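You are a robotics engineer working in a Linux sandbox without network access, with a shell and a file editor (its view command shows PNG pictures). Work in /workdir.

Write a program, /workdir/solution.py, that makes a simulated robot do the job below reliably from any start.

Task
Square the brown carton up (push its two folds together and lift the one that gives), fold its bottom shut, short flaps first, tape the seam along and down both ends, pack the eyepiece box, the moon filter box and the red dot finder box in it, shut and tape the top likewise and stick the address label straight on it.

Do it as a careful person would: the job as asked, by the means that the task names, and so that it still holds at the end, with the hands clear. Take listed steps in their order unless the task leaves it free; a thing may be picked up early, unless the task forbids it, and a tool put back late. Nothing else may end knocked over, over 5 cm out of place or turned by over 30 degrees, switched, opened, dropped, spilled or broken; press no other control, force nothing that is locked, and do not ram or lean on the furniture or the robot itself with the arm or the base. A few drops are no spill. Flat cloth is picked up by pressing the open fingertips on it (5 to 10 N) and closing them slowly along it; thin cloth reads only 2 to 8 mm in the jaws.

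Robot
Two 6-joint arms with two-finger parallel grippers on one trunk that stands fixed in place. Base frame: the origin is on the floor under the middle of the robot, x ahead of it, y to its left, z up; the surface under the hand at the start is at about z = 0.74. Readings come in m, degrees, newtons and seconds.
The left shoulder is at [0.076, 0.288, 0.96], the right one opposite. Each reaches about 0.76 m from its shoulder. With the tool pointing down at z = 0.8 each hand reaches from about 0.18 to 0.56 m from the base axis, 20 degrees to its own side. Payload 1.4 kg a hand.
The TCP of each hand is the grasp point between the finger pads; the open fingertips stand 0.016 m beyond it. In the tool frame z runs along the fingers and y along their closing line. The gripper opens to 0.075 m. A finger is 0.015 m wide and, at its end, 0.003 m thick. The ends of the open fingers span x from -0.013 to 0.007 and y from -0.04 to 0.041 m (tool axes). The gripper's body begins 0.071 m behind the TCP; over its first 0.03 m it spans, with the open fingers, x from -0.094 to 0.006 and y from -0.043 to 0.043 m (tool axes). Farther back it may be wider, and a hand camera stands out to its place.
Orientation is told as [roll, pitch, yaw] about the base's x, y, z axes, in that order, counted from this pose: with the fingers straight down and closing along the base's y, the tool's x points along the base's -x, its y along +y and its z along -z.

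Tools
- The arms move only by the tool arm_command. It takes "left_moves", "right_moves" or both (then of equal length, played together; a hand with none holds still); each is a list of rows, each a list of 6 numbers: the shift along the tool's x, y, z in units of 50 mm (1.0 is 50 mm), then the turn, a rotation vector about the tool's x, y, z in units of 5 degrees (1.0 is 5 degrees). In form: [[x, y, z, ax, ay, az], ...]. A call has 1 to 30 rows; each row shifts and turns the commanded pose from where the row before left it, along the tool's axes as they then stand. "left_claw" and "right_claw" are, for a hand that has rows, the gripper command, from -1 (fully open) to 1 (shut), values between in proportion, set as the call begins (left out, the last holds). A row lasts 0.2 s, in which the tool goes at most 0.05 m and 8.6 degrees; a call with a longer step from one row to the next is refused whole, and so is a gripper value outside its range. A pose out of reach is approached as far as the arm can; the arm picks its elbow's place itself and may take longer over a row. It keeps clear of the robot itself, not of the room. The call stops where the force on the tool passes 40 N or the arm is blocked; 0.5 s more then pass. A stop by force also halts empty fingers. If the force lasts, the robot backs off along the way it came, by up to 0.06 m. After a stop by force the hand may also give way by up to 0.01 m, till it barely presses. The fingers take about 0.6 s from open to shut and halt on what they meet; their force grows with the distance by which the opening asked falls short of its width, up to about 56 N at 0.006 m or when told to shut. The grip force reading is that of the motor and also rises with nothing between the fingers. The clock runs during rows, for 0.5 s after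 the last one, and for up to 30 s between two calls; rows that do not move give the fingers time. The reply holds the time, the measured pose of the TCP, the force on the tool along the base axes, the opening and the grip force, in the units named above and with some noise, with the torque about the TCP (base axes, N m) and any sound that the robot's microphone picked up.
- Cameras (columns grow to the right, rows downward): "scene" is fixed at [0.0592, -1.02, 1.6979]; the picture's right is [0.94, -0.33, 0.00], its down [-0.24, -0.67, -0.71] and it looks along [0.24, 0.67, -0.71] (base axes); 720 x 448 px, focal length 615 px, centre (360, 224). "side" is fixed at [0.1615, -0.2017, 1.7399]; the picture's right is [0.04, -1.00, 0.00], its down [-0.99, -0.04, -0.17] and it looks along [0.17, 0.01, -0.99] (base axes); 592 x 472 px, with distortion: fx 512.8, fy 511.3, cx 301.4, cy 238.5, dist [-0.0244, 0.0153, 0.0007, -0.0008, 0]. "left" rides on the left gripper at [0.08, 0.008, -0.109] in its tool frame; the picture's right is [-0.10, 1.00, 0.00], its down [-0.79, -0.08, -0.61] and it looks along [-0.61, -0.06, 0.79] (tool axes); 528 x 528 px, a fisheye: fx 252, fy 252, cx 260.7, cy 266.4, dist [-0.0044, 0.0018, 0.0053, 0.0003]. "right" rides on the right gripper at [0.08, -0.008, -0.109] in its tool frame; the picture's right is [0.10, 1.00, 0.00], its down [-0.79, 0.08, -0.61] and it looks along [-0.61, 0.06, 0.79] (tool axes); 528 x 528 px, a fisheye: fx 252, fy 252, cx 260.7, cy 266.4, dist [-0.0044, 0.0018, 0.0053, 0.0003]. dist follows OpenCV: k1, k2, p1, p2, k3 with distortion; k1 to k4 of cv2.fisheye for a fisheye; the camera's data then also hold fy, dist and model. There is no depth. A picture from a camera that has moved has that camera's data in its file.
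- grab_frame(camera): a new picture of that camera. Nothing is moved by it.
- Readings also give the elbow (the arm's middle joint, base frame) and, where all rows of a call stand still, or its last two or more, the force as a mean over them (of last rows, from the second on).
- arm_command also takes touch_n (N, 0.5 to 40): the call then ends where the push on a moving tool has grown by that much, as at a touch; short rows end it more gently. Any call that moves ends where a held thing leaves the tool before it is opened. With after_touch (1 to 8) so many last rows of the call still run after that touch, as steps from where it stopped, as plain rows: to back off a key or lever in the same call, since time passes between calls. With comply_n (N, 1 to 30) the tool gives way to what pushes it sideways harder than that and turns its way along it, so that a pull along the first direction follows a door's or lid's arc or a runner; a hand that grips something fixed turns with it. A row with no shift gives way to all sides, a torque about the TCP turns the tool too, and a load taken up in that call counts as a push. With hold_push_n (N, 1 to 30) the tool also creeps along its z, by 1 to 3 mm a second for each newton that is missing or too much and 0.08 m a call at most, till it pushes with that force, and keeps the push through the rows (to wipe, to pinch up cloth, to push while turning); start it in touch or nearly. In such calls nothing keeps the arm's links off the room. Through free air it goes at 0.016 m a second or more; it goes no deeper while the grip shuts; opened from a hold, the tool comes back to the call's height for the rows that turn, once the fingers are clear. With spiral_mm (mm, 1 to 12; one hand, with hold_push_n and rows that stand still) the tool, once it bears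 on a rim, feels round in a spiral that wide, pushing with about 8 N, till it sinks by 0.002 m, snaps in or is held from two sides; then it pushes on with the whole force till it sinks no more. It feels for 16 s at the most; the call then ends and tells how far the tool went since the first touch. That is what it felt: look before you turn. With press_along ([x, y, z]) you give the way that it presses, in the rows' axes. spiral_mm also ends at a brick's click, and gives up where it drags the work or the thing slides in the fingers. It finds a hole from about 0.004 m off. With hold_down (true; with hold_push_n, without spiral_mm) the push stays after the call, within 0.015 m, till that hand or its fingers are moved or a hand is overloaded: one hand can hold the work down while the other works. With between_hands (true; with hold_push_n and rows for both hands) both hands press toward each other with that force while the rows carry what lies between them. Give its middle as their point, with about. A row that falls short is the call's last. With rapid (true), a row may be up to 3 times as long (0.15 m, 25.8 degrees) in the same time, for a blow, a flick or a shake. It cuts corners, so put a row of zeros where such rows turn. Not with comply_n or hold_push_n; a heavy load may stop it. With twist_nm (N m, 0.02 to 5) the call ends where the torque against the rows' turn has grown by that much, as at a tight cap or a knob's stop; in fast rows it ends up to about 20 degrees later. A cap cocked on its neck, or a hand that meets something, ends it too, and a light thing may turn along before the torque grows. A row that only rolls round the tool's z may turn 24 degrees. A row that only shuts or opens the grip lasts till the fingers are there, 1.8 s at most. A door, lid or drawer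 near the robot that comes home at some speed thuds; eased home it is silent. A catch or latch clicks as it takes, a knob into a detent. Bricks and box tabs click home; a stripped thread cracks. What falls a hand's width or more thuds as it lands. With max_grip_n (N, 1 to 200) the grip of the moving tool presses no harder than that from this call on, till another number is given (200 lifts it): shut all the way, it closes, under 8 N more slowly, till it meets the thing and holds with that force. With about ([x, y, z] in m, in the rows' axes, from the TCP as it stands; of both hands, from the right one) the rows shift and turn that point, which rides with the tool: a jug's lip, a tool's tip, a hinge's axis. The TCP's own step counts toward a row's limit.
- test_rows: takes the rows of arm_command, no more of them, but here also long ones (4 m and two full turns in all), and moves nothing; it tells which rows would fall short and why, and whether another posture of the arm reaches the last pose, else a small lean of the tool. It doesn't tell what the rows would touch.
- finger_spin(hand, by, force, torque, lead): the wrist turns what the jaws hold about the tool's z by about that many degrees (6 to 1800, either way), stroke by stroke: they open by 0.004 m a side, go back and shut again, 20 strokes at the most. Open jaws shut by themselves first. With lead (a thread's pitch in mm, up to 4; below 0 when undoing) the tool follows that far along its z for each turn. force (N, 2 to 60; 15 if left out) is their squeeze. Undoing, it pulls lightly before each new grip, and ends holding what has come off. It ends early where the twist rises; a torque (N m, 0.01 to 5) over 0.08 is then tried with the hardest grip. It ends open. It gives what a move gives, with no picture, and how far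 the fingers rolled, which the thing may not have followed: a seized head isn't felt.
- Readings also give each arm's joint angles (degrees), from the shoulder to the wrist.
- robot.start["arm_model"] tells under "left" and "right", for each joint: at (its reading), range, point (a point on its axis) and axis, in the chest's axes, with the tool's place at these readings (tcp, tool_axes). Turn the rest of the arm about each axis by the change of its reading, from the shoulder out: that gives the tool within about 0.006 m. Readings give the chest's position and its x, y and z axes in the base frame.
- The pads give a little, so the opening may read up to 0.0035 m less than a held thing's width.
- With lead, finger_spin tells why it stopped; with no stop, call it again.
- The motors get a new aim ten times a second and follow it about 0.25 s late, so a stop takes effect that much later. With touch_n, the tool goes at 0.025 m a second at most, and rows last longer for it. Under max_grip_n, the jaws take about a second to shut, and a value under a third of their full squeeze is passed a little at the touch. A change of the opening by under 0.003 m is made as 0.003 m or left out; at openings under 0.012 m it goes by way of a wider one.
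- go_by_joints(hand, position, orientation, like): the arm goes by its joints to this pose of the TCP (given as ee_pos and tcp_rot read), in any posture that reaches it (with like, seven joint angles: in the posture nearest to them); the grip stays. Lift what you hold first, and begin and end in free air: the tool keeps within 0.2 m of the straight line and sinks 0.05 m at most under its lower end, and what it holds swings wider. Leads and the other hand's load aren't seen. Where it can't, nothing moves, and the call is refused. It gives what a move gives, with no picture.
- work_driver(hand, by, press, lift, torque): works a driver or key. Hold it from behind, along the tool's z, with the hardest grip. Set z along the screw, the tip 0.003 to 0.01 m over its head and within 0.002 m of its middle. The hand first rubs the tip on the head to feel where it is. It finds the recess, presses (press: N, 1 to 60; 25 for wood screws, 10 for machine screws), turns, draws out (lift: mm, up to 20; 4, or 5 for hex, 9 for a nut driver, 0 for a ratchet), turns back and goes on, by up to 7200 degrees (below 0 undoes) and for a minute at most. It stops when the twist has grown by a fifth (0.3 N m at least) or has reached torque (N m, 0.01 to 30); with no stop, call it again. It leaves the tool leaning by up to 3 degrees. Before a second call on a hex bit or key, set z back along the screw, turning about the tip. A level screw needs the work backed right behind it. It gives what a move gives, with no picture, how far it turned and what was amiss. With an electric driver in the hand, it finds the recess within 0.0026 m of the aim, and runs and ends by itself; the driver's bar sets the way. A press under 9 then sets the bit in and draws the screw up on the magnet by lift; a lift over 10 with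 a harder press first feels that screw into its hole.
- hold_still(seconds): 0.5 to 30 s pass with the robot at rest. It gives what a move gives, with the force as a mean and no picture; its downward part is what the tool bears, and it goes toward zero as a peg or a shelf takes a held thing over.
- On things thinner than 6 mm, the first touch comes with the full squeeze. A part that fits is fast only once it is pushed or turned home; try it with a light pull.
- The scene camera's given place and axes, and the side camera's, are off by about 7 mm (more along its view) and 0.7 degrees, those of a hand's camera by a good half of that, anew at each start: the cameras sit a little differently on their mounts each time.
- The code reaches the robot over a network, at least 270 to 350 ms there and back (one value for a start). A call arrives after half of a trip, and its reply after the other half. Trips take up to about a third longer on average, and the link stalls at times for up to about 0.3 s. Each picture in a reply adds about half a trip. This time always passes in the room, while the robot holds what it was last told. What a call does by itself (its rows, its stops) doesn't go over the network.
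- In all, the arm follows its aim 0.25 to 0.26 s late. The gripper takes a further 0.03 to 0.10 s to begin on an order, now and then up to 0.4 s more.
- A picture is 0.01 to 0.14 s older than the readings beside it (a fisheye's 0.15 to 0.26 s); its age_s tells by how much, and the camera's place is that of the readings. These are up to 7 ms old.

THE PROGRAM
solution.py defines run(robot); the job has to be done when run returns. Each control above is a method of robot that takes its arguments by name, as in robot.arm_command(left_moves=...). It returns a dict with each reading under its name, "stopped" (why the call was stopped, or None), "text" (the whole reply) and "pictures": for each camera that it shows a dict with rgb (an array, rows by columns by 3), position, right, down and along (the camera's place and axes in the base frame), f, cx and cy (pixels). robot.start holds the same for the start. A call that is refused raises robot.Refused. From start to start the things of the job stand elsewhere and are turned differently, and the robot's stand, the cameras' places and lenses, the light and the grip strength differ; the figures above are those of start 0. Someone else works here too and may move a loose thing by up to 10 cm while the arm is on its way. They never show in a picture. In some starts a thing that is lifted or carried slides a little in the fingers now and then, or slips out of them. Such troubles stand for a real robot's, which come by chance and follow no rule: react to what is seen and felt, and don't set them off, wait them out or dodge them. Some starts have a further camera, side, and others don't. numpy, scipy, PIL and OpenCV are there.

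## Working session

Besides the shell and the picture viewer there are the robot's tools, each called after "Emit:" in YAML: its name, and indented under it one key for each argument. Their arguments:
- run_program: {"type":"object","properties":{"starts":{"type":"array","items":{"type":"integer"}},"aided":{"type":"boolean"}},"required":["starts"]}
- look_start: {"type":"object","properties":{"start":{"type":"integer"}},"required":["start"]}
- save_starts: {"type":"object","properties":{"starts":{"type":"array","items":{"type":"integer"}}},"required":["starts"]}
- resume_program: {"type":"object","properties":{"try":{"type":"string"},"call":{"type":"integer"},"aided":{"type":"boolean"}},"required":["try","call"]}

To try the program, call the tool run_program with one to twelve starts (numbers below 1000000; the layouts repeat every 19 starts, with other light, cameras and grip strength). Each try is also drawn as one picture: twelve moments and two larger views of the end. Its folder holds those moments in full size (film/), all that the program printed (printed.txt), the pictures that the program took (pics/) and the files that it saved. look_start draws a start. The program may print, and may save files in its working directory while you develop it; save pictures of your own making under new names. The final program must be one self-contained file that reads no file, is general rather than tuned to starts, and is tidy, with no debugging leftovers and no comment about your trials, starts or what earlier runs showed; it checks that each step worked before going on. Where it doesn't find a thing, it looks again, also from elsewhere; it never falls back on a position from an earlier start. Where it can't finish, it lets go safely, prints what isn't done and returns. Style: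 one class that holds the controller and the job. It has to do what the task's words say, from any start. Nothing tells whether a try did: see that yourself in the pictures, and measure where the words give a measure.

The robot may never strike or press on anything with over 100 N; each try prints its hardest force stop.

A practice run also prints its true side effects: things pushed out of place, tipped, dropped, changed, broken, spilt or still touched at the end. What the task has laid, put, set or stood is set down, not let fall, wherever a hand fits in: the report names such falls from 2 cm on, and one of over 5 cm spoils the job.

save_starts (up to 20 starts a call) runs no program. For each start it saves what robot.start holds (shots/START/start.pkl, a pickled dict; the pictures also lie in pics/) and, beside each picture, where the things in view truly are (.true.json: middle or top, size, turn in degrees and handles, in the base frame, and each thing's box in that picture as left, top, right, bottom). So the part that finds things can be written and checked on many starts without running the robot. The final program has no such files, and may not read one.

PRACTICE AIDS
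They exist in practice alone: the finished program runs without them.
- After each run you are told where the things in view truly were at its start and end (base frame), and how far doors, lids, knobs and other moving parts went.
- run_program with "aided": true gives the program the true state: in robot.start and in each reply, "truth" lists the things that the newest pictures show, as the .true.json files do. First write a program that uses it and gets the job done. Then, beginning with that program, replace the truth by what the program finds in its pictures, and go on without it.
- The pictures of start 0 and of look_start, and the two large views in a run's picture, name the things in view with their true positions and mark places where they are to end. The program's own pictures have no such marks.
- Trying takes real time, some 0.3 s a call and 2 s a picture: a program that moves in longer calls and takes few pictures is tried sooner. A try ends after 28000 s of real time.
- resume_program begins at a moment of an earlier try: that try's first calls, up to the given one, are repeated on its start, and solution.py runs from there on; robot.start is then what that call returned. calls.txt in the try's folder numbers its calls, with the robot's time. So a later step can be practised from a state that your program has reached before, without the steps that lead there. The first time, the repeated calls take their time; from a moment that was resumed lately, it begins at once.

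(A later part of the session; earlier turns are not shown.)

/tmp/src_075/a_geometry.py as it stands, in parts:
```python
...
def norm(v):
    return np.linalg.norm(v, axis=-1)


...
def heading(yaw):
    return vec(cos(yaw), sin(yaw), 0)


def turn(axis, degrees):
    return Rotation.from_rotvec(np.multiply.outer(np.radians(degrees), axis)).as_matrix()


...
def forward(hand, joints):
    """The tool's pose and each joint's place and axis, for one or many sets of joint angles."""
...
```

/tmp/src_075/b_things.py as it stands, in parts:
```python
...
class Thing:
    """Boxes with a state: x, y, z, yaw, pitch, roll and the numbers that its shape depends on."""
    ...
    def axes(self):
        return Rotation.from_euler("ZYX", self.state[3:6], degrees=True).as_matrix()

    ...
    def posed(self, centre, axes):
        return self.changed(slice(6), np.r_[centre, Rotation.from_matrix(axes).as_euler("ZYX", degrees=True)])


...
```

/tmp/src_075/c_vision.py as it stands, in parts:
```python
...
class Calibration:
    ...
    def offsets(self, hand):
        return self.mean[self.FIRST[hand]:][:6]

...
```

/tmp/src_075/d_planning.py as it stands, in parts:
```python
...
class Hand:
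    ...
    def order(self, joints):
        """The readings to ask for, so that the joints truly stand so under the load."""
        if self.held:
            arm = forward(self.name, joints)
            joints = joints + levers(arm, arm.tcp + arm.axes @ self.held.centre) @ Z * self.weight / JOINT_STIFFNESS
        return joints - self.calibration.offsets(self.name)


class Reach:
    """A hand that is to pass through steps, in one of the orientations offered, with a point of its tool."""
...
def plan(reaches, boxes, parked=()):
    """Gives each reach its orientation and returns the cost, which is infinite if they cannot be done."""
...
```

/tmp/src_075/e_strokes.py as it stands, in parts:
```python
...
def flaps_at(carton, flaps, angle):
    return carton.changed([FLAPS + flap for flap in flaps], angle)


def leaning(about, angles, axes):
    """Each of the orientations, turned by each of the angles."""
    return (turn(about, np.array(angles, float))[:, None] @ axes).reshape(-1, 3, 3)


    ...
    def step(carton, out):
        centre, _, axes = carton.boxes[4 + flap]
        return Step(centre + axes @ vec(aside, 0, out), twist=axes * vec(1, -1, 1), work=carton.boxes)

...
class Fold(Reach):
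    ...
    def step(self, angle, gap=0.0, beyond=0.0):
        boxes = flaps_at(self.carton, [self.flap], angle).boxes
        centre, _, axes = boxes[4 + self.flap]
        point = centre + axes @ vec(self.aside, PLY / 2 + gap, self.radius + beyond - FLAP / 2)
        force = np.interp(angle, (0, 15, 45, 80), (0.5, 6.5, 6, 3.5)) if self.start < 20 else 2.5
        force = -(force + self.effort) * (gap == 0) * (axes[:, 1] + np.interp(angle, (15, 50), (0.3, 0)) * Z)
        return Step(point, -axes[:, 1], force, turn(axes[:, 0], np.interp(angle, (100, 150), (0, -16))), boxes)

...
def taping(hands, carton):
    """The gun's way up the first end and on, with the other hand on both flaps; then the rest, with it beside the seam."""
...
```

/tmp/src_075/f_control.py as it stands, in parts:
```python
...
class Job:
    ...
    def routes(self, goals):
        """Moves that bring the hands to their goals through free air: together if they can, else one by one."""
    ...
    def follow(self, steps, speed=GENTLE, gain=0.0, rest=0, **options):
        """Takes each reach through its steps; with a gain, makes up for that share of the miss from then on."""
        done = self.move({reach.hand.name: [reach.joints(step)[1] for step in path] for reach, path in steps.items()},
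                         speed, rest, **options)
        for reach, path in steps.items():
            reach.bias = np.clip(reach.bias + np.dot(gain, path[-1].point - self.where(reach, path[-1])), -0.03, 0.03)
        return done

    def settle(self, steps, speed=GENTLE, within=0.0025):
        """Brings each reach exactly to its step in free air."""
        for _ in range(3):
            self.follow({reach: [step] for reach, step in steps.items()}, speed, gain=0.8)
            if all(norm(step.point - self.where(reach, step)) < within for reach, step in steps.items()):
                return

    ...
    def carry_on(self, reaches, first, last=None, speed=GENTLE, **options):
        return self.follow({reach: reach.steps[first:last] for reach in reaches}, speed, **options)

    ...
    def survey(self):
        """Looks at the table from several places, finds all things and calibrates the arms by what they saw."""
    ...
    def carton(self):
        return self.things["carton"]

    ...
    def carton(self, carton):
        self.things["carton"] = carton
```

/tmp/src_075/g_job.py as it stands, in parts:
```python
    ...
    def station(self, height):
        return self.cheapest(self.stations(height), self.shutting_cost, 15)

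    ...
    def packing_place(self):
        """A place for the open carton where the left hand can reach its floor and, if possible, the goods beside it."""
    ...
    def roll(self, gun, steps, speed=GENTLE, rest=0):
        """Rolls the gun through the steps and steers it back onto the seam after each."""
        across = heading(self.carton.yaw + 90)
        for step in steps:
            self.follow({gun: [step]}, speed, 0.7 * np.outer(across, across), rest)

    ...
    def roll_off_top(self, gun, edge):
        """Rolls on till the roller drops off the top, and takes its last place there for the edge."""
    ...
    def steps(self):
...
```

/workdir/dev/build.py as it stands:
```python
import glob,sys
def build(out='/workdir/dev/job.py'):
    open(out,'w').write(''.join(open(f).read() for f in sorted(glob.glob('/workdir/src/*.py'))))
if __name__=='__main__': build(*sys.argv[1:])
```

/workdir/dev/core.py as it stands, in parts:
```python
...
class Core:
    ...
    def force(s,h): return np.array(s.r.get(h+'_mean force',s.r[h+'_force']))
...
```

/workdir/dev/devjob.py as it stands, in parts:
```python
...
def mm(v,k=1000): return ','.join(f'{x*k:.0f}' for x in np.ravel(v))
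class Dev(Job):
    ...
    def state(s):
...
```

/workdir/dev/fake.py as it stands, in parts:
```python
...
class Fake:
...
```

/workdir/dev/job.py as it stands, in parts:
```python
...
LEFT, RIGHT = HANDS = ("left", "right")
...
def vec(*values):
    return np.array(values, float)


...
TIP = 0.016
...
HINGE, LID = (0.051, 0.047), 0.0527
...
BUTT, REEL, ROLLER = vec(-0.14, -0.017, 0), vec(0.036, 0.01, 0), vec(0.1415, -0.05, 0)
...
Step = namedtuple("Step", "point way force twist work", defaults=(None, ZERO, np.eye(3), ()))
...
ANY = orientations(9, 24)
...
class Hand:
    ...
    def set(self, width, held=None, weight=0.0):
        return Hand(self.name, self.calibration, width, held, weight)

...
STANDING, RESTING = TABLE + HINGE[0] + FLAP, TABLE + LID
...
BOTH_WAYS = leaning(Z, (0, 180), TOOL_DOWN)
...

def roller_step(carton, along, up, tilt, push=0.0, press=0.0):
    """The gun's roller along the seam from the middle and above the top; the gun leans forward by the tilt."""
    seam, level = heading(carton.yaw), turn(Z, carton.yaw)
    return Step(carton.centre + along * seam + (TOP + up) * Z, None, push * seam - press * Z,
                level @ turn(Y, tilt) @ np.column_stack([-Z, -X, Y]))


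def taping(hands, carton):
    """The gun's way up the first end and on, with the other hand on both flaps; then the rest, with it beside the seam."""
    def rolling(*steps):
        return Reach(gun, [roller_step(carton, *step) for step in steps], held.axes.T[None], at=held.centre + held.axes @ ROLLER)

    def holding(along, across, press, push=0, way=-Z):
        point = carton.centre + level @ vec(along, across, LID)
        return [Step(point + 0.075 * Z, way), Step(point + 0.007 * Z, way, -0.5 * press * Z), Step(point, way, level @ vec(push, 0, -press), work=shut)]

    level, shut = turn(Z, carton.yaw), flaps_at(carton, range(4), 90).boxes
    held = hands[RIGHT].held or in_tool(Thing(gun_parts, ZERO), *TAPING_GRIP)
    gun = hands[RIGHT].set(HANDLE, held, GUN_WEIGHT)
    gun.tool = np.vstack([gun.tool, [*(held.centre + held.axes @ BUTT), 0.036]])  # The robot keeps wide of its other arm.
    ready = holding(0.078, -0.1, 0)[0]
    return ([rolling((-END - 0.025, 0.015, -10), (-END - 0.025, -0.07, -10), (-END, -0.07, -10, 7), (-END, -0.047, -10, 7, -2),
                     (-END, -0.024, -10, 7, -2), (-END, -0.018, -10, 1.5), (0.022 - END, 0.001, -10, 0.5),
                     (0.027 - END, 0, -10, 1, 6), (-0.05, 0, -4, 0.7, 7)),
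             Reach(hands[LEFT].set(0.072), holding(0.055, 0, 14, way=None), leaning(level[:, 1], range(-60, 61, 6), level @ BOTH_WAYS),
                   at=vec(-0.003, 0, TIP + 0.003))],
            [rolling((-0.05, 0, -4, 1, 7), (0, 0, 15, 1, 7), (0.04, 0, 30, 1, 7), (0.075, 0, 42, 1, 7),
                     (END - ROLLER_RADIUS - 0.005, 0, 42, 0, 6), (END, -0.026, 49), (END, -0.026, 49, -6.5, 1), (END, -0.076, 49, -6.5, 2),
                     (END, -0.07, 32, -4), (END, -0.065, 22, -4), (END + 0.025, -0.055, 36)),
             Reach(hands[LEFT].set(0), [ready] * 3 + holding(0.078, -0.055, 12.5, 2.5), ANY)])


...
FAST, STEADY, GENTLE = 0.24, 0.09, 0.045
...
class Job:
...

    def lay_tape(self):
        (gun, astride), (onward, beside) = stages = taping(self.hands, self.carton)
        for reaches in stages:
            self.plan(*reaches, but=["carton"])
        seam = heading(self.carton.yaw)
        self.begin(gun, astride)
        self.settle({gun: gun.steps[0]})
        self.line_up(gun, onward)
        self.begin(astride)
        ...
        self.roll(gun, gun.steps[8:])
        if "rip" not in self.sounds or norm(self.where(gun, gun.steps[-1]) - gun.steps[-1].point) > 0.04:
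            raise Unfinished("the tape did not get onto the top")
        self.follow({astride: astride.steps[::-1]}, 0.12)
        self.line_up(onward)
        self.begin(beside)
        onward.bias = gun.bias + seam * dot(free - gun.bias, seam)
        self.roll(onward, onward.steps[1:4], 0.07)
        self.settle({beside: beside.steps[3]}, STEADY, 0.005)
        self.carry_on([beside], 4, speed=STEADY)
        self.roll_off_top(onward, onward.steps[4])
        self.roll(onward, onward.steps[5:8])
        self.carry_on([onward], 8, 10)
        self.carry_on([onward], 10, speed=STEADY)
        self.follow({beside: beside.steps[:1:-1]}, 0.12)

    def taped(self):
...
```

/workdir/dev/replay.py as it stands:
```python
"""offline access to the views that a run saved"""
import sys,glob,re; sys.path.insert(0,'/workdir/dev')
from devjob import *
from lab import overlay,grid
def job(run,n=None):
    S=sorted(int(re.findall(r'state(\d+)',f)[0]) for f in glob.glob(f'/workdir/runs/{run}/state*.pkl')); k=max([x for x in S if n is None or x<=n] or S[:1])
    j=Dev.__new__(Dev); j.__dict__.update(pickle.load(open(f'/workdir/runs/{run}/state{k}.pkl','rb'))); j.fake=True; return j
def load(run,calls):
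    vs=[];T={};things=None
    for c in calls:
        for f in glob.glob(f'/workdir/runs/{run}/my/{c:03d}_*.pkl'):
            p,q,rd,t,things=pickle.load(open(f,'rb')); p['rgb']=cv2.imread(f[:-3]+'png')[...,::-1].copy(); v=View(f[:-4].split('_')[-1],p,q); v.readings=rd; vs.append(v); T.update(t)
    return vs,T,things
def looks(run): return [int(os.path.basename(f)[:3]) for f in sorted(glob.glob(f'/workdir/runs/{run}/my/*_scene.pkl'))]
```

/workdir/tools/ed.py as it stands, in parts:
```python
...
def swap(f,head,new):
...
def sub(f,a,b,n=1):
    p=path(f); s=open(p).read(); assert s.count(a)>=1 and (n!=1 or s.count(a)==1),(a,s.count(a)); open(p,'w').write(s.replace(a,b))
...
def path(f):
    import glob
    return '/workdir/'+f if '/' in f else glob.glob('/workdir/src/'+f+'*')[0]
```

View /tmp/v.png

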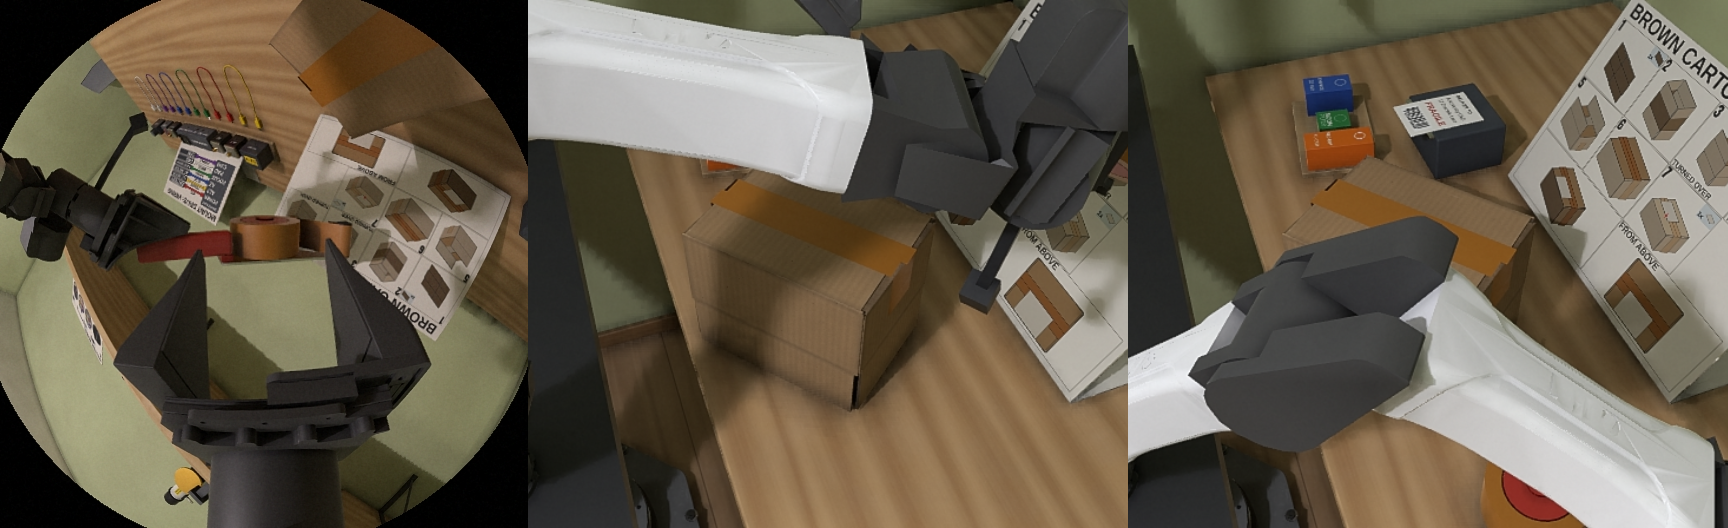

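```bash
cd /workdir; for d in runs/06[6-9]* runs/07[0-4]*; do [ -f $d/trace.txt ] && { echo -n "$(basename $d): "; grep -B1 "  taped" $d/trace.txt | grep -o "guess.*" | tr '\n' ';' ; echo; }; done | grep guess; cat src/b_things.py | sed -n 1,125p
```

```text
068_start12: guess 2,-4,0 y2;guess 6,-5,0 y1;guess 5,-5,0 y0;
068_start17: guess -0,-4,0 y2;guess 7,-5,0 y1;guess 7,-3,0 y2;guess 8,-4,0 y2;guess 18,-8,0 y5;
068_start5: guess 1,3,0 y-0;guess 2,-1,0 y-1;guess 2,-3,0 y1;
071_start17: guess 6,-7,0 y2;guess 5,-2,0 y-1;guess -5,9,0 y0;guess 9,-3,0 y2;guess 8,1,0 y1;
071_start5: guess 0,-0,0 y-1;guess 2,-3,0 y1;guess 7,-4,0 y1;
071_start7: guess 4,-0,0 y1;guess 8,-0,0 y1;guess 9,1,0 y2;
071_start8: guess 0,-5,0 y1;
072_start0: guess 2,-4,0 y3;
072_start17: guess 2,-4,0 y2;guess 7,-4,0 y1;guess 4,-7,0 y2;
072_start2: guess 5,0,0 y0;guess 6,1,0 y2;guess 7,-2,0 y2;
072_start7: guess 4,-2,0 y3;guess 1,-2,0 y0;
074_start0: guess 0,-3,0 y0;guess -0,-5,0 y1;
074_start1: guess 3,2,0 y0;guess 3,-2,0 y-0;
074_start12: guess 11,-9,0 y4;guess 3,-6,0 y1;
074_start2: guess 9,-7,0 y4;guess 3,-2,0 y1;
074_start7: guess 4,4,0 y1;guess 8,6,0 y1;guess 1,-2,0 y-0;
074_start8: guess 3,-2,0 y2;guess 19,-9,0 y9;guess -0,-0,0 y0;

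# ---------------------------------------------------------------- the things

LENGTH, WIDTH, HEIGHT, FLAP, PLY = 0.21, 0.15, 0.101, 0.075, 0.0035
HINGE, LID = (0.051, 0.047), 0.0527
GOODS = {"eyepiece box": ((0.044, 0.075, 0.044), "blue"),
         "moon filter box": ((0.045, 0.05, 0.025), "green"),
         "red dot finder box": ((0.04, 0.1, 0.04), "orange")}
BOARD = (0.19, 0.12, 0.009)
LABEL = (0.076, 0.114, 0.0006)
BUTT, REEL, ROLLER = vec(-0.14, -0.017, 0), vec(0.036, 0.01, 0), vec(0.1415, -0.05, 0)


def carton_parts(corner, *flaps):
    """Four walls, four upper flaps and four lower flaps, each four in the order -y, +x, +y, -x."""
    half_side = WIDTH / 2 * heading(corner)
    corners = [x * LENGTH / 2 * X + y * half_side for x, y in ((-1, -1), (1, -1), (1, 1), (-1, 1))]
    parts = [None] * 12
    for i in range(4):
        start, end = corners[i], corners[(i + 1) % 4]
        middle, along, span = (start + end) / 2, unit(end - start), norm(end - start)
        out = vec(along[1], -along[0], 0)
        parts[i] = block(middle + out * PLY / 2, (span, PLY, HEIGHT), np.column_stack([along, -out, Z]))
        for index, up in ((i, Z), (4 + i, -Z)):
            way, face = up * cos(flaps[index]) - out * sin(flaps[index]), out * cos(flaps[index]) + up * sin(flaps[index])
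            parts[4 + index] = block(middle + HINGE[i % 2] * up + FLAP / 2 * way + PLY / 2 * cos(flaps[index]) * out,
                                     (span - 0.008, PLY, FLAP), np.column_stack([along, face, way]))
    return parts


def drum(centre, radius, height, count):
    width = 2 * radius * np.tan(np.pi / 2 / count)
    return [block(centre, (2 * radius, width, height), turn(Z, 180 * i / count)) for i in range(count)]


def solid(*size):
    return [block((0, 0, 0), size)]


def gun_parts():
    return [block((-0.088, -0.017, 0), (0.128, 0.02, 0.03)), *drum(REEL, 0.052, 0.047, 6),
            *drum(REEL, 0.035, 0.053, 5), block(ROLLER, (0.022, 0.022, 0.052))]


def feeder_parts():
    return [block((0, 0, 0), LABEL), block((0, 0.029, -0.039), (0.117, 0.107, 0.072))]


def sign_parts():
    return [block((0.074, 0, 0.128), (0.002, 0.418, 0.296), turn(Y, 30))]


def table_parts():
    """The top, from its front corner at the room's wall."""
    return [block((0.4, -0.8, -0.02), (0.8, 1.6, 0.04))]


def wall_parts():
    return [block((0.4, 0.115, 0.5), (1.6, 0.2, 1.4))]


class Thing:
    """Boxes with a state: x, y, z, yaw, pitch, roll and the numbers that its shape depends on."""

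    def __init__(self, parts, position, yaw=0, pitch=0, roll=0, shape=(), colour=None):
        self.parts, self.colour = parts, colour
        self.state = vec(*position, yaw, pitch, roll, *shape)

    @property
    def centre(self):
        return self.state[:3].copy()

    @property
    def yaw(self):
        return self.state[3]

    @property
    def axes(self):
        return Rotation.from_euler("ZYX", self.state[3:6], degrees=True).as_matrix()

    @property
    def boxes(self):
        return placed(self.parts(*self.state[6:]), self.centre, self.axes)

    @property
    def face(self):
        """Points on the upper face of its first box, which is the one that has its colour."""
        centre, half, axes = self.boxes[0]
        return centre + (vec(*itertools.product(*[np.linspace(-0.85, 0.85, 6)] * 2, [1])) * half) @ axes.T

    def changed(self, index, values):
        other = copy.copy(self)
        other.state = self.state.copy()
        other.state[index] = values
        return other

    def posed(self, centre, axes):
        return self.changed(slice(6), np.r_[centre, Rotation.from_matrix(axes).as_euler("ZYX", degrees=True)])


class Outline:
    """Points along the edges of a thing, which follow it when its state changes."""

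    def __init__(self, thing, step):
        boxes, rows = thing.boxes, []
        for (index, box), axis in itertools.product(enumerate(boxes), range(3)):
            count = int(2 * box.half[axis] / step + 0.3)
            along, first, second = np.roll(np.eye(3), -axis, 0)
            for a, b, i in itertools.product((-first, first), (-second, second), range(count)):
                rows.append((index, a + b + along * ((2 * i + 1) / count - 1), along, a, b))
        self.owner = np.array([row[0] for row in rows])
        self.local = np.array([row[1:] for row in rows])
        points = self.of(thing)[:, 0]
        free = np.all([(self.owner == i) | (distance(points, [box]) > 0.0001) for i, box in enumerate(boxes)], 0)
        self.owner, self.local = self.owner[free], self.local[free]

    def of(self, thing):
        """For each point: its place, the way of its edge and the normals of the two faces that meet there."""
        centres, halves, axes = (np.array(column)[self.owner] for column in zip(*thing.boxes))
        edges = self.local.copy()
        edges[:, 0] *= halves
        edges = edges @ np.swapaxes(axes, 1, 2)
        edges[:, 0] += centres
        return edges
```

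```bash
cd /workdir; cat src/a_geometry.py; cat dev/dryrun.py
```

```text
"""Erects a flat carton, tapes its bottom, packs it, tapes its top and labels it.

Lengths are in metres, forces in newtons, joint angles in radians and all other angles in degrees.
"""
import contextlib
import copy
import itertools
from collections import namedtuple
from functools import partial

import cv2
import numpy as np
from scipy.interpolate import interp1d
from scipy.sparse.csgraph import dijkstra
from scipy.spatial.transform import Rotation, Slerp

X, Y, Z = np.eye(3)
LEFT, RIGHT = HANDS = ("left", "right")
SIDE, OTHER = {LEFT: 1, RIGHT: -1}, {LEFT: RIGHT, RIGHT: LEFT}
TABLE = 0.74


# ---------------------------------------------------------------- geometry

Box = namedtuple("Box", "centre half axes")


def vec(*values):
    return np.array(values, float)


def norm(v):
    return np.linalg.norm(v, axis=-1)


def dot(a, b):
    return (a * b).sum(-1)


def unit(v):
    return v / (norm(v)[..., None] + 1e-12)


def cos(degrees):
    return np.cos(np.radians(degrees))


def sin(degrees):
    return np.sin(np.radians(degrees))


def heading(yaw):
    return vec(cos(yaw), sin(yaw), 0)


def turn(axis, degrees):
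    return Rotation.from_rotvec(np.multiply.outer(np.radians(degrees), axis)).as_matrix()


def wrapped(degrees, period=360):
    return (degrees + period / 2) % period - period / 2


def block(centre, size, axes=np.eye(3)):
    return Box(vec(*centre), vec(*size) / 2, axes)


def placed(boxes, origin, axes):
    return [Box(origin + axes @ box.centre, box.half, axes @ box.axes) for box in boxes]


def distance(points, boxes):
    """Signed distance from each point to the nearest box."""
    points = np.asarray(points, np.float32)
    nearest = np.full(points.shape[:-1], 1.0, np.float32)
    flat = points.reshape(-1, 3).T
    for centre, half, axes in boxes:
        beyond = np.abs(np.float32(axes.T) @ flat - np.float32(centre @ axes)[:, None]) - np.float32(half)[:, None]
        gap = np.sqrt((np.maximum(beyond, 0) ** 2).sum(0)) + np.minimum(beyond.max(0), 0)
        nearest = np.minimum(nearest, gap.reshape(nearest.shape))
    return nearest


def hidden(points, eye, boxes):
    """Whether a box stands between the eye and each point."""
    result = np.zeros(len(points), bool)
    for centre, half, axes in boxes:
        start, way = (eye - centre) @ axes, (points - eye) @ axes + 1e-12
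        inner = np.maximum(half - 0.0002, 0)
        near, far = (-inner - start) / way, (inner - start) / way
        enter, leave = np.minimum(near, far).max(1), np.maximum(near, far).min(1)
        result |= (enter < leave) & (enter < 1) & (leave > 0)
    return result


# ---------------------------------------------------------------- the arms

JOINT_RANGE = np.radians([[-148, 173], [-88, 118], [21.5, 169], [-88, 88], [2, 178], [-118, 118]])
JOINT_STIFFNESS = vec(80, 80, 80, 10, 10, 10)
UPPER_ARM, FOREARM, FOREARM_KINK = 0.264, 0.2522, np.radians(13.75)
TOOL_DOWN = np.diag([-1.0, 1.0, -1.0])
TIP = 0.016
OPEN = 0.075

Arm = namedtuple("Arm", "tcp axes pivots spindles")


def forward(hand, joints):
    """The tool's pose and each joint's place and axis, for one or many sets of joint angles."""
    side = SIDE[hand]
    q = np.moveaxis(joints, -1, 0)[..., None]
    out = X * np.cos(q[0]) - side * Y * np.sin(q[0])
    across = np.cross(Z, out)

    def pitched(angle):
        return out * np.sin(angle) + Z * np.cos(angle)

    base = vec(0.06, 0.3 * side, 0.96) + 0 * out
    shoulder = base + 0.02 * out
    elbow = shoulder + UPPER_ARM * pitched(q[1])
    wrist = elbow + FOREARM * pitched(q[1] + q[2] - FOREARM_KINK)
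    link = pitched(q[1] + q[2] + q[3])
    head = wrist + 0.074 * link
    z = link * np.sin(q[4]) - side * across * np.cos(q[4])
    unrolled = np.cross(across, link)
    x = unrolled * np.cos(q[5]) - side * np.cross(z, unrolled) * np.sin(q[5])
    return Arm(head + 0.1663 * z + 0.044 * x, np.stack([x, np.cross(z, x), z], -1),
               np.stack([base, shoulder, elbow, wrist, head, head], -2),
               np.stack([-side * Z + 0 * out, across, across, across, -side * unrolled, -side * z], -2))


def inverse(hand, tcp, axes):
    """Joint angles for one or many tool poses; NaN where the arm is too short."""
    side = SIDE[hand]
    x, z = axes[..., 0], axes[..., 2]
    head = tcp - 0.1663 * z - 0.044 * x - vec(0.06, 0.3 * side, 0.96)
    out = unit(head * vec(1, 1, 0))
    across = np.cross(Z, out)
    pitch = (np.arctan2(dot(z, out), z[..., 2]) + 1) % (2 * np.pi) - 1
    reach, rise = dot(head, out) - 0.02 - 0.074 * np.sin(pitch), head[..., 2] - 0.074 * np.cos(pitch)
    with np.errstate(invalid="ignore"):
        bend = np.arccos((reach ** 2 + rise ** 2 - UPPER_ARM ** 2 - FOREARM ** 2) / (2 * UPPER_ARM * FOREARM))
    lift = np.arctan2(reach, rise) - np.arctan2(FOREARM * np.sin(bend), UPPER_ARM + FOREARM * np.cos(bend))
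    unrolled = np.cross(across, out * np.sin(pitch)[..., None] + Z * np.cos(pitch)[..., None])
    return np.stack([-side * np.arctan2(out[..., 1], out[..., 0]), lift, bend + FOREARM_KINK,
                     pitch - lift - bend - FOREARM_KINK, np.arccos(np.clip(-side * dot(z, across), -1, 1)),
                     -side * np.arctan2(dot(x, np.cross(z, unrolled)), dot(x, unrolled))], -1)


def leeway(joints):
    """Degrees to the nearest joint limit; that of the elbow keeps it from being stretched."""
    room = np.minimum(joints - JOINT_RANGE[:, 0], JOINT_RANGE[:, 1] - joints)
    return np.degrees(np.nan_to_num(room.min(-1), nan=-1))


def levers(arm, point):
    """How fast a point on the hand moves with each joint."""
    return np.cross(arm.spindles, point[..., None, :] - arm.pivots)


def fingertip(axes, way, width=0.0):
    """The fingertips' foremost point along a way, from the TCP."""
    corners = [(x, y * (width / 2 + 0.003), TIP) for x in (-0.013, 0.007) for y in (-1, 1)]
    corners = vec(*corners) @ np.swapaxes(axes, -1, -2)
    weight = np.exp(corners @ unit(way) / 0.0007)[..., None]
    return (weight * corners).sum(-2) / weight.sum(-2)


def hand_spheres(hand, width):
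    """Spheres (x, y, z, radius; tool frame) that fill the fingers, the gripper's body and the camera."""
    spheres = []
    for depth, count in ((0.08, 2), (0.18, 3), (0.3, 3), (0.45, 4), (0.62, 4), (0.8, 5), (1.0, 5)):
        radius = 0.0015 + 0.0115 * depth
        for x, side in itertools.product(np.linspace(0.007 - radius, -0.007 - 0.080 * depth ** 1.25, count), (-1, 1)):
            spheres.append((x, side * (width / 2 + radius), 0.0145 - 0.0725 * depth, min(radius, 0.013 + 0.05 * x)))
    spheres += [(x, y, -0.074, 0.014) for x in np.linspace(-0.008, -0.081, 4) for y in np.linspace(-0.034, 0.034, 4)]
    spheres += [(-0.044, 0, z, 0.03) for z in (-0.1, -0.135, -0.17)]
    spheres += [(x, 0.008 * SIDE[hand], -0.113, 0.011) for x in np.linspace(0.005, 0.065, 6)]
    return vec(*spheres, (0.088, 0.008 * SIDE[hand], -0.117, 0.019))


def arm_spheres(hand, joints, tool):
    """Centres and radii of spheres that fill the whole arm, with the given ones on its tool."""
    arm = forward(hand, joints)
    base, shoulder, elbow, wrist, head, _ = np.moveaxis(arm.pivots, -2, 0)
    across, outward = arm.spindles[..., 1, :], SIDE[hand] * arm.spindles[..., 4, :]
    knee = elbow + 0.058 * np.cross(unit(wrist - elbow), across) + 0.014 * unit(wrist - elbow)
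    hinge = (elbow + knee) / 2 + 0.02 * unit(wrist - elbow)
    links = [(head + 0.045 * outward, head + 0.072 * outward, 2, 0.034), (wrist, head + 0.05 * outward, 2, 0.036),
             (knee, wrist, 7, 0.04), (hinge - 0.04 * across, hinge + 0.04 * across, 2, 0.05), (shoulder, elbow, 6, 0.045),
             (base - 0.045 * Z, base - 0.09 * Z, 2, 0.055)]
    centres = [np.linspace(start, end, count, axis=-2) for start, end, count, _ in links]
    radii = [np.full(count, radius) for _, _, count, radius in links]
    carried = arm.tcp[..., None, :] + tool[:, :3] @ np.swapaxes(arm.axes, -1, -2)
    return np.concatenate([carried] + centres, -2), np.concatenate([tool[:, 3]] + radii)


TRUNK = [block((0.03, 0, 0.8175), (0.284, 0.864, 0.079)), block((-0.045, 0, 1.3), (0.06, 0.06, 0.9))]

"""python dev/dryrun.py LAYOUTS[:AFTER_STAGE] [LAST] - kinematic dry run"""
import sys; sys.path.insert(0,'/workdir/dev')
from fake import *; from devjob import *
def dry(n,stage): return pickle.load(open(f'/tmp/dry/{n}_{stage}.pkl','rb'))
if __name__=='__main__':
  for a in sys.argv[1].split(','):
    n,*st=map(int,a.split(':'))
    print('LAYOUT',n); j=dry(n,st[0]) if st else Dev(Fake(n)); j.t0=time.process_time(); ok=j.go(None,int(sys.argv[2]) if len(sys.argv)>2 else 99); print('->',ok,j.stage,round(j.reading['time']),j.n,round(time.process_time()-j.t0),flush=True)
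```

```bash
cd /workdir; cat > /tmp/q1.py <<'E'
import sys; sys.path.insert(0,'/workdir/dev')
from dryrun import *
j=Dev(Fake(5)); j.survey(); B=TRUNK+j.things['table'].boxes
def second(c,along,across,N,width=0):
    (g,a),(on,be)=taping(j.hands,c); level=turn(Z,c.yaw); shut=flaps_at(c,range(4),90).boxes
    way=-Z if not width else None
    def holding(al,ac,press):
        p=c.centre+level@vec(al,ac,LID); return [Step(p+.075*Z,way),Step(p+.007*Z,way,-.5*press*Z),Step(p,way,-press*Z,work=shut)]
    ready=holding(along,-.1,0)[0]
    if width:
        off=np.concatenate([leaning(heading(az+90),range(-72,73,6),turn(Z,az)@TOOL_DOWN) for az in range(0,360,10)])
        be=Reach(j.hands[LEFT].set(width),[ready]*3+holding(along,across,N),off,at=vec(-.003,0,TIP+.003))
    else: be=Reach(j.hands[LEFT].set(0),[ready]*3+holding(along,across,N),ANY)
    plan([on,be],B)
    if be.axes is None: return '   -   '
    return f'{on.cost:2.0f}+{be.cost:2.0f}t{np.degrees(np.arccos(-be.axes[2,2])):2.0f}'
S=[((.449,-.156,STANDING),130),((.404,-.129,STANDING),129),((.43,-.193,STANDING),125),((.38,-.12,STANDING),133),((.42,-.17,RESTING),129),((.47,-.19,RESTING),125),((.37,-.15,RESTING),133)]
for al,ac,N,w in [(.078,-.055,12.5,0),(.065,-.05,16,0),(.04,-.05,14,0),(.02,-.05,14,0),(.0,-.05,14,0),(.04,-.04,14,0),(.02,-.035,14,0),(.05,-.05,14,.04),(.03,-.05,14,.04),(.05,-.05,14,.06)]:
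    print(al,ac,N,w,' | '.join(second(Thing(carton_parts,p,y,shape=[90]+[0]*8),al,ac,N,w) for p,y in S),flush=True)
E
python /tmp/q1.py
```

```text
0.078 -0.055 12.5 0  0+ 0t72 |  0+ 0t72 |  0+ 0t72 |  0+ 0t72 |  1+ 0t63 |  0+ 2t72 |  2+ 0t72
0.065 -0.05 16 0  0+ 6t72 |  0+ 2t63 |  0+ 8t72 |  0+ 0t72 |  1+ 0t72 |    -    |  2+ 0t36
0.04 -0.05 14 0  0+25t72 |  0+13t63 |  0+28t72 |  0+ 0t63 |  1+ 1t54 |    -    |  2+ 0t72
0.02 -0.05 14 0    -    |    -    |    -    |  0+ 0t72 |  1+ 1t81 |    -    |  2+ 0t36
0.0 -0.05 14 0    -    |    -    |    -    |  0+ 0t72 |  1+ 6t81 |    -    |  2+ 0t81
0.04 -0.04 14 0    -    |  0+19t63 |    -    |  0+ 0t72 |  1+ 2t63 |    -    |  2+ 0t63
0.02 -0.035 14 0    -    |    -    |    -    |  0+ 3t72 |  1+15t81 |    -    |  2+ 0t63
0.05 -0.05 14 0.04  0+12t66 |  0+10t72 |  0+16t72 |  0+ 1t66 |  1+ 2t66 |    -    |  2+ 1t54
0.03 -0.05 14 0.04    -    |  0+16t72 |    -    |  0+ 2t66 |  1+ 7t66 |    -    |  2+ 1t54
0.05 -0.05 14 0.06  0+23t72 |  0+16t72 |    -    |  0+ 2t66 |  1+ 4t66 |    -    |  2+ 1t36
```

```bash
cd /workdir; sed -i 's/^for al,ac,N,w in .*/for al,ac,N,w in [(.07,-.05,14,0),(.07,-.05,14,.04),(.07,-.05,13,.05),(.065,-.05,13,.05),(.075,-.05,14,.04),(.07,-.045,13,.04),(.07,-.055,13,.05),(.06,-.055,12,.06)]:/; s/t{np.degrees(np.arccos(-be.axes\[2,2\])):2.0f}/t{np.degrees(np.arccos(-be.axes[2,2])):2.0f}c{wrapped(np.degrees(np.arctan2(be.axes[1,1],be.axes[0,1]))-c.yaw,180):3.0f}/' /tmp/q1.py; python /tmp/q1.py
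```

```text
0.07 -0.05 14 0  0+ 1t63c 80 |  0+ 0t63c 61 |  0+ 2t72c 55 |  0+ 0t63c-69 |  1+ 0t72c-80 |  0+13t63c-85 |  2+ 0t54c-13
0.07 -0.05 14 0.04  0+ 5t66c 50 |  0+ 3t66c 51 |  0+ 5t72c 55 |  0+ 1t42c 27 |  1+ 1t66c 31 |  0+14t66c 55 |  2+ 0t36c 17
0.07 -0.05 13 0.05  0+ 7t72c 50 |  0+ 5t72c 31 |  0+11t72c 55 |  0+ 1t48c 27 |  1+ 1t72c 31 |  0+14t66c 55 |  2+ 0t42c 17
0.065 -0.05 13 0.05  0+ 8t66c 50 |  0+ 5t72c 51 |  0+ 8t72c 55 |  0+ 2t66c 37 |  1+ 2t66c 31 |  0+18t66c 55 |  2+ 0t36c 17
0.075 -0.05 14 0.04  0+ 3t72c 50 |  0+ 3t72c 51 |  0+ 6t72c 55 |  0+ 1t48c 27 |  1+ 1t48c 31 |  0+ 7t66c 55 |  2+ 0t42c 17
0.07 -0.045 13 0.04  0+ 8t72c 50 |  0+ 8t72c 51 |  0+11t72c 55 |  0+ 2t66c 27 |  1+ 1t66c 31 |  0+12t66c 55 |  2+ 1t42c 17
0.07 -0.055 13 0.05  0+ 2t66c 50 |  0+ 1t72c 51 |  0+ 3t72c 55 |  0+ 1t42c 27 |  1+ 1t48c 31 |  0+10t66c 55 |  2+ 0t42c 17
0.06 -0.055 12 0.06  0+10t72c 60 |  0+ 5t66c 51 |  0+ 5t72c 55 |  0+ 2t42c 27 |  1+ 2t66c 41 |  0+18t72c 65 |  2+ 1t36c 17
```

```bash
cd /workdir; cat > /tmp/q1.py <<'E'
import sys; sys.path.insert(0,'/workdir/dev')
from dryrun import *
j=Dev(Fake(5)); j.survey(); B=TRUNK+j.things['table'].boxes
def second(c,along,across,N,late):
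    (g,a),(on,be)=taping(j.hands,c); level=turn(Z,c.yaw); shut=flaps_at(c,range(4),90).boxes
    way=-Z
    def holding(al,ac,press):
        p=c.centre+level@vec(al,ac,LID); return [Step(p+.05*Z,way),Step(p+.007*Z,way,-.5*press*Z),Step(p,way,-press*Z,work=shut)]
    ready=holding(along,-.1,0)[0]._replace(point=c.centre+level@vec(along,-.1,LID+.075))
    st=[ready]*3+holding(along,across,N) if not late else [ready]*3+holding(.08,-.058,6)[:2]+holding(along,across,N)[1:]
    be=Reach(j.hands[LEFT].set(0),st,ANY)
    plan([on,be],B)
    if be.axes is None: return '   -    '
    return f'{on.cost:2.0f}+{be.cost:2.0f}t{np.degrees(np.arccos(-be.axes[2,2])):2.0f}'
S=[((.449,-.156,STANDING),130),((.404,-.129,STANDING),129),((.43,-.193,STANDING),125),((.38,-.12,STANDING),133),((.42,-.17,RESTING),129),((.47,-.19,RESTING),125),((.37,-.15,RESTING),133)]
def ratio(al,ac,N):
    sx,sy=al/.104,-ac/.075; P=vec((1,-1),(1,1),(-1,-1),(-1,1))*(.104,.075)
    w=vec(1+sx+sy,1+sx-sy,1-sx+sy,1-sx-sy)/4
    if w[3]<0: w=vec((sx+sy)/2,(1-sy)/2,(1-sx)/2,0)
    return w@norm(P-(al,ac))*(N+.9)/(6.5*-ac)
for al,ac,N,w in [(.075,-.045,14,0),(.085,-.045,14,0),(.075,-.04,14,0),(.085,-.04,14,0),(.075,-.04,14,1),(.085,-.04,14,1),(.075,-.03,14,1),(.085,-.03,14,1),(.09,-.03,14,1),(.085,-.02,14,1),(.09,-.02,14,1)]:
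    print(al,ac,N,w,f'{ratio(al,ac,N):.1f}',' | '.join(second(Thing(carton_parts,p,y,shape=[90]+[0]*8),al,ac,N,w) for p,y in S),flush=True)
E
python /tmp/q1.py
```

```text
0.075 -0.045 14 0 4.0  0+ 1t63 |  0+ 0t63 |  0+ 1t63 |  0+ 0t63 |  1+ 0t72 |  0+11t63 |  2+ 0t63
0.085 -0.045 14 0 3.4  0+ 0t72 |  0+ 0t63 |  0+ 1t72 |  0+ 0t72 |  1+ 0t72 |  0+ 2t72 |  2+ 0t54
0.075 -0.04 14 0 4.7  0+ 1t72 |  0+ 0t63 |  0+ 1t72 |  0+ 0t72 |  1+ 0t72 |  0+11t72 |  2+ 0t72
0.085 -0.04 14 0 4.1  0+ 0t72 |  0+ 0t72 |  0+ 1t72 |  0+ 0t72 |  1+ 0t63 |  0+ 5t63 |  2+ 0t63
0.075 -0.04 14 1 4.7  0+ 0t72 |  0+ 0t63 |  0+ 0t72 |  0+ 0t72 |  1+ 0t72 |  0+ 1t72 |  2+ 0t63
0.085 -0.04 14 1 4.1  0+ 0t72 |  0+ 0t63 |  0+ 0t72 |  0+ 0t63 |  1+ 0t72 |  0+ 0t72 |  2+ 0t36
0.075 -0.03 14 1 6.8  0+ 1t72 |  0+ 1t72 |  0+ 2t81 |  0+ 0t72 |  1+ 0t72 |  0+ 3t72 |  2+ 0t72
0.085 -0.03 14 1 6.1  0+ 0t72 |  0+ 0t72 |  0+ 1t72 |  0+ 0t72 |  1+ 0t72 |  0+ 2t72 |  2+ 0t72
0.09 -0.03 14 1 5.7  0+ 0t72 |  0+ 0t72 |  0+ 0t72 |  0+ 0t72 |  1+ 0t72 |  0+ 2t72 |  2+ 0t72
0.085 -0.02 14 1 9.7  0+ 9t72 |  0+ 9t72 |  0+ 7t81 |  0+ 3t72 |  1+ 3t72 |  0+12t72 |  2+ 3t81
0.09 -0.02 14 1 9.3  0+ 7t72 |  0+ 8t72 |  0+ 8t81 |  0+ 4t81 |  1+ 5t81 |  0+10t72 |  2+ 4t72
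```

```bash
cd /workdir; for s in 117 119 123 124 118; do grep "^==" runs/075_start$s/trace.txt | tail -1; done; grep "^==" runs/075_start119/trace.txt;  grep "^==" runs/074_start0/trace.txt | tail -1; ls -d runs/074*; df -h /tmp /workdir | cat; cat tools/ed.py dev/wrapper.py
```

```text
== 560 18 t=1307 cpu=273 wall=2215
== 550 18 t=1264 cpu=302 wall=2266
== 572 18 t=1312 cpu=320 wall=2890
== 636 18 t=1462 cpu=310 wall=2463
== 831 18 t=1973 cpu=492 wall=3037
== 16 0 t=15 cpu=16 wall=64
== 45 1 t=134 cpu=67 wall=289
== 60 2 t=164 cpu=126 wall=554
== 112 3 t=271 cpu=132 wall=654
== 144 4 t=332 cpu=137 wall=712
== 225 5 t=573 cpu=193 wall=1368
== 245 6 t=640 cpu=245 wall=1534
== 260 7 t=702 cpu=277 wall=1626
== 288 8 t=751 cpu=279 wall=1675
== 315 9 t=799 cpu=281 wall=1724
== 343 10 t=846 cpu=282 wall=1771
== 343 11 t=846 cpu=284 wall=1773
== 395 12 t=948 cpu=290 wall=1887
== 430 13 t=1013 cpu=295 wall=1949
== 491 14 t=1136 cpu=298 wall=2104
== 514 15 t=1181 cpu=299 wall=2154
== 545 16 t=1256 cpu=301 wall=2256
== 549 17 t=1259 cpu=302 wall=2263
== 550 18 t=1264 cpu=302 wall=2266
== 579 18 t=1143 cpu=162 wall=1412
runs/074_start0
runs/074_start1
runs/074_start12
runs/074_start2
runs/074_start7
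runs/074_start8
Filesystem      Size  Used Avail Use% Mounted on
/dev/vda        252G  7.3G   74G   9% /
/dev/vda        252G  7.3G   74G   9% /
"""helpers for editing src: swap(file, 'def name', new_text) replaces one def/class block"""
import re
def swap(f,head,new):
    p=path(f); L=open(p).read().split('\n')
    idx=[i for i,l in enumerate(L) if l.strip().startswith(head+'(') or l.strip().startswith(head+':')]; assert len(idx)==1,(head,idx)
    i=idx[0]; ind=len(L[i])-len(L[i].lstrip()); j=i+1
    while j<len(L) and (not L[j].strip() or len(L[j])-len(L[j].lstrip())>ind): j+=1
    while not L[j-1].strip(): j-=1
    while L[i-1].strip().startswith('@'): i-=1
    if not new.strip():
        while j<len(L) and not L[j].strip(): j+=1
    L[i:j]=new.strip('\n').split('\n') if new.strip() else []
    open(p,'w').write('\n'.join(L))
def sub(f,a,b,n=1):
    p=path(f); s=open(p).read(); assert s.count(a)>=1 and (n!=1 or s.count(a)==1),(a,s.count(a)); open(p,'w').write(s.replace(a,b))
def add(f,new): open(path(f),'a').write(new)
def path(f):
    import glob
    return '/workdir/'+f if '/' in f else glob.glob('/workdir/src/'+f+'*')[0]
import sys; sys.path.insert(0,'/workdir/dev')
from devjob import *
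def run(robot):
    j=Dev(robot); j.go(); print('stage',j.stage,'calls',j.n,'cpu',round(time.process_time()-j.t0),'wall',round(time.time()-j.w0))
```

```bash
cd /workdir; python - <<'E'
import sys; sys.path.insert(0,'tools')
from ed import *
sub('e','''    def holding(along, across, press, push=0, way=-Z):
        point = carton.centre + level @ vec(along, across, LID)
        return [Step(point + 0.075 * Z, way), Step(point + 0.007 * Z, way, -0.5 * press * Z), Step(point, way, level @ vec(push, 0, -press), work=shut)]
''','''    def holding(along, across, press, push=0, way=-Z):
        return Step(carton.centre + level @ vec(along, across, LID), way, level @ vec(push, 0, -press), work=shut)
''')
sub('e','''    ready = holding(0.078, -0.1, 0)[0]
''','''    astride, wide, close = holding(0.055, 0, 14, way=None), holding(0.08, -0.057, 9), holding(0.08, -0.03, 14, 2.5)
''')
sub('e','''             Reach(hands[LEFT].set(0.072), holding(0.055, 0, 14, way=None), leaning(level[:, 1], range(-60, 61, 6), level @ BOTH_WAYS),
                   at=vec(-0.003, 0, TIP + 0.003))],''','''             Reach(hands[LEFT].set(0.072), [lifted(astride, 0.075), lifted(astride, 0.007, 0.5), astride],
                   leaning(level[:, 1], range(-60, 61, 6), level @ BOTH_WAYS), at=vec(-0.003, 0, TIP + 0.003))],''')
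sub('e','''Reach(hands[LEFT].set(0), [ready] * 3 + holding(0.078, -0.055, 12.5, 2.5), ANY)])''',
'''Reach(hands[LEFT].set(0), [lifted(holding(0.08, -0.1, 0), 0.075)] * 3 + [lifted(wide, 0.02), wide, lifted(close, 0.02), close], ANY)])''')
sub('e','''def roller_step(''','''def lifted(step, height, share=0.0):
    """The step this much higher, with a share of its force."""
    return step._replace(point=step.point + height * Z, force=share * step.force)


def roller_step(''')
sub('g','''        self.settle({beside: beside.steps[3]}, STEADY, 0.005)
        self.carry_on([beside], 4, speed=STEADY)
        self.roll_off_top(onward, onward.steps[4])
        self.roll(onward, onward.steps[5:8])
''','''        wide, close = beside.steps[4::2]
        self.hold_down(beside, wide)
        self.roll_off_top(onward, onward.steps[4])
        self.roll(onward, onward.steps[5:6])
        self.follow({beside: [lifted(wide, 0), lifted(wide, 0.02)]}, 0.12)
        self.hold_down(beside, close)
        self.roll(onward, onward.steps[6:8])
''')
sub('g','''        self.follow({beside: beside.steps[:1:-1]}, 0.12)
''','''        self.follow({beside: [lifted(close, 0), lifted(close, 0.02), beside.steps[0]]}, 0.12)
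''')
sub('g','''    def lay_tape(self):''','''    def hold_down(self, reach, step):
        """Brings a fingertip straight down on the step's place, and only then presses."""
        self.settle({reach: lifted(step, 0.02)}, STEADY, 0.004)
        self.follow({reach: [lifted(step, 0, 0.1), step]}, STEADY)

    def lay_tape(self):''')
E
python dev/build.py; cat > /tmp/prof.py <<'E'
import sys; sys.path.insert(0,'/workdir/dev')
from dryrun import *
import cProfile,pstats,resource
j=Dev(Fake(5)); j.survey(); print(len(ANY),resource.getrusage(0).ru_maxrss//1024)
p=cProfile.Profile(); p.enable(); c=j.station(STANDING); print(c.state[:4]); c=j.packing_place(); print(c.state[:4]); p.disable(); print(resource.getrusage(0).ru_maxrss//1024)
pstats.Stats(p).sort_stats('cumtime').print_stats(32)
E
python /tmp/prof.py | cut -c1-150 | sed 's#/workdir/dev/##; s#/usr/.*packages/##'
```

```text
5568 98
[  0.4    -0.15    0.866 129.   ]
[  0.4    -0.09    0.793 145.   ]
132
         89215072 function calls (89175864 primitive calls) in 90.193 seconds

   Ordered by: cumulative time
   List reduced from 298 to 32 due to restriction <32>

   ncalls  tottime  percall  cumtime  percall filename:lineno(function)
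        3    0.000    0.000   88.675   29.558 job.py:1606(cheapest)
    295/3    0.030    0.000   88.675   29.558 job.py:1596(rated)
     4406    0.031    0.000   76.873    0.017 job.py:854(plan)
     4706    0.224    0.000   50.041    0.011 job.py:844(choose)
     2445    0.574    0.000   49.672    0.020 job.py:830(crowding)
        1    0.000    0.000   48.815   48.815 job.py:1640(station)
       15    0.003    0.000   44.079    2.939 job.py:1721(shutting_cost)
        1    0.004    0.004   41.491   41.491 job.py:1939(packing_place)
       25    0.003    0.000   35.050    1.402 job.py:1948(rate)
    16510    0.039    0.000   26.710    0.002 job.py:825(postures)
       73    0.006    0.000   25.516    0.350 job.py:1920(stowing_costs)
   118818    4.972    0.000   25.454    0.000 job.py:108(forward)
     3722    0.005    0.000   24.461    0.007 job.py:1925(<lambda>)
     4506    0.294    0.000   19.830    0.004 job.py:812(strain)
    44965   14.241    0.000   17.160    0.000 job.py:72(distance)
    33020    0.094    0.000   16.669    0.001 job.py:768(spheres)
    33020    2.459    0.000   16.574    0.001 job.py:182(arm_spheres)
    30004    0.471    0.000   15.538    0.001 job.py:806(joints)
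    11666    0.077    0.000   15.420    0.001 job.py:734(clearance)
79811/40989    0.022    0.000   15.288    0.000 {built-in method builtins.min}
    16959    7.551    0.000   12.788    0.001 job.py:742(between_spheres)
       45    0.003    0.000   11.740    0.261 job.py:1726(<genexpr>)
     2524    0.149    0.000   11.118    0.004 job.py:1588(room)
  2321685    0.642    0.000   10.890    0.000 {built-in method builtins.sorted}
      673    0.014    0.000    9.544    0.014 job.py:1630(stations)
  1668438    9.145    0.000    9.145    0.000 {method 'reduce' of 'numpy.ufunc' objects}
     2831    3.118    0.001    7.984    0.003 job.py:303(__init__)
2315/2237    0.003    0.000    7.359    0.003 {built-in method builtins.sum}
       45    0.001    0.000    7.355    0.163 job.py:1724(<genexpr>)
```

```bash
cd /workdir; python - <<'E'
import sys; sys.path.insert(0,'tools')
from ed import *
swap('a','def distance','''
def distance(points, boxes, most=0.13):
    """Signed distance from each point to the nearest box."""
    flat = np.ascontiguousarray(points.reshape(-1, 3).T, np.float32)
    low, high, nearest = flat.min(1), flat.max(1), np.full(flat.shape[1], most, np.float32)
    for centre, half, axes in boxes:
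        if not (np.maximum(low - centre, centre - high) - np.abs(axes) @ half).max() > most:
            beyond = np.abs(np.float32(axes.T) @ flat - np.float32(centre @ axes)[:, None]) - np.float32(half)[:, None]
            nearest = np.minimum(nearest, np.sqrt((np.maximum(beyond, 0) ** 2).sum(0)) + np.minimum(beyond.max(0), 0))
    return nearest.reshape(points.shape[:-1])
''')
E
python dev/build.py; cat > /tmp/q2.py <<'E'
import sys; sys.path.insert(0,'/workdir/dev')
from replay import *
def recs(f):
    with open(f,'rb') as h:
        while True:
            try: yield pickle.load(h)
            except EOFError: return
R={n:(aim,r) for n,c,aim,r in recs('/workdir/runs/075_start118/log.pkl')}
j=job('075_start118',277); j.reading={**j.reading,**R[273][1]}
goals={h:R[274][0][h]+j.calibration.offsets(h) for h in HANDS}
goals[RIGHT]=goals[RIGHT]-(j.hands[RIGHT].order(goals[RIGHT])+j.calibration.offsets(RIGHT)-goals[RIGHT])
print(R[274][1]['text'][:0],[l for l in R[274][1]['text'].split('\n') if not l.startswith(('left_','right_','chest'))])
for paths in j.routes(goals):
    print(list(paths))
    if RIGHT in paths:
        for q in paths[RIGHT][::2]:
            a=forward(RIGHT,q); h=j.hands[RIGHT].held; g=h.posed(a.tcp+a.axes@h.centre,a.axes@h.axes)
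            print(mm(np.degrees(q),1),'|',mm(a.tcp),'roller',mm(g.centre+g.axes@ROLLER),{k:mm(distance(g.points,t.boxes).min()) for k,t in j.things.items() if distance(g.points,t.boxes).min()<.08})
E
python /tmp/q2.py
```

```text
 ['time: 753.1', "left joints allow a turn about the tool's z of: [120.0, -120.0]", "right joints allow a turn about the tool's z of: [120.0, -110.0]"]
['left', 'right']
-36,50,72,62,81,69 | 446,-502,820 roller 531,-327,825 {'table': '59'}
-35,45,73,58,78,65 | 471,-494,854 roller 535,-310,863 {'carton': '78'}
-33,41,73,55,75,60 | 493,-483,890 roller 533,-293,898 {'carton': '65'}
-31,36,73,52,72,55 | 511,-470,929 roller 527,-276,930 {'carton': '51'}
-29,32,74,48,69,50 | 526,-454,969 roller 518,-260,959 {'carton': '46'}
-27,27,74,45,65,46 | 536,-437,1010 roller 507,-246,985 {'carton': '54'}
-26,23,75,41,62,41 | 542,-417,1052 roller 495,-233,1007 {'carton': '69'}
-24,18,75,38,59,36 | 543,-396,1095 roller 483,-223,1026 {}
-22,14,75,35,56,31 | 539,-373,1137 roller 472,-215,1044 {}
-20,9,76,31,53,27 | 531,-350,1178 roller 463,-210,1061 {}
-20,9,79,27,49,21 | 534,-342,1169 roller 462,-218,1038 {}
-19,9,82,22,45,15 | 537,-335,1160 roller 463,-228,1015 {'carton': '78'}
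-19,10,86,17,41,9 | 539,-327,1150 roller 468,-238,993 {'carton': '58'}
-19,10,89,12,37,3 | 539,-320,1141 roller 475,-247,972 {'carton': '43'}
-18,10,92,8,33,-3 | 539,-312,1132 roller 486,-256,954 {'carton': '30'}
```

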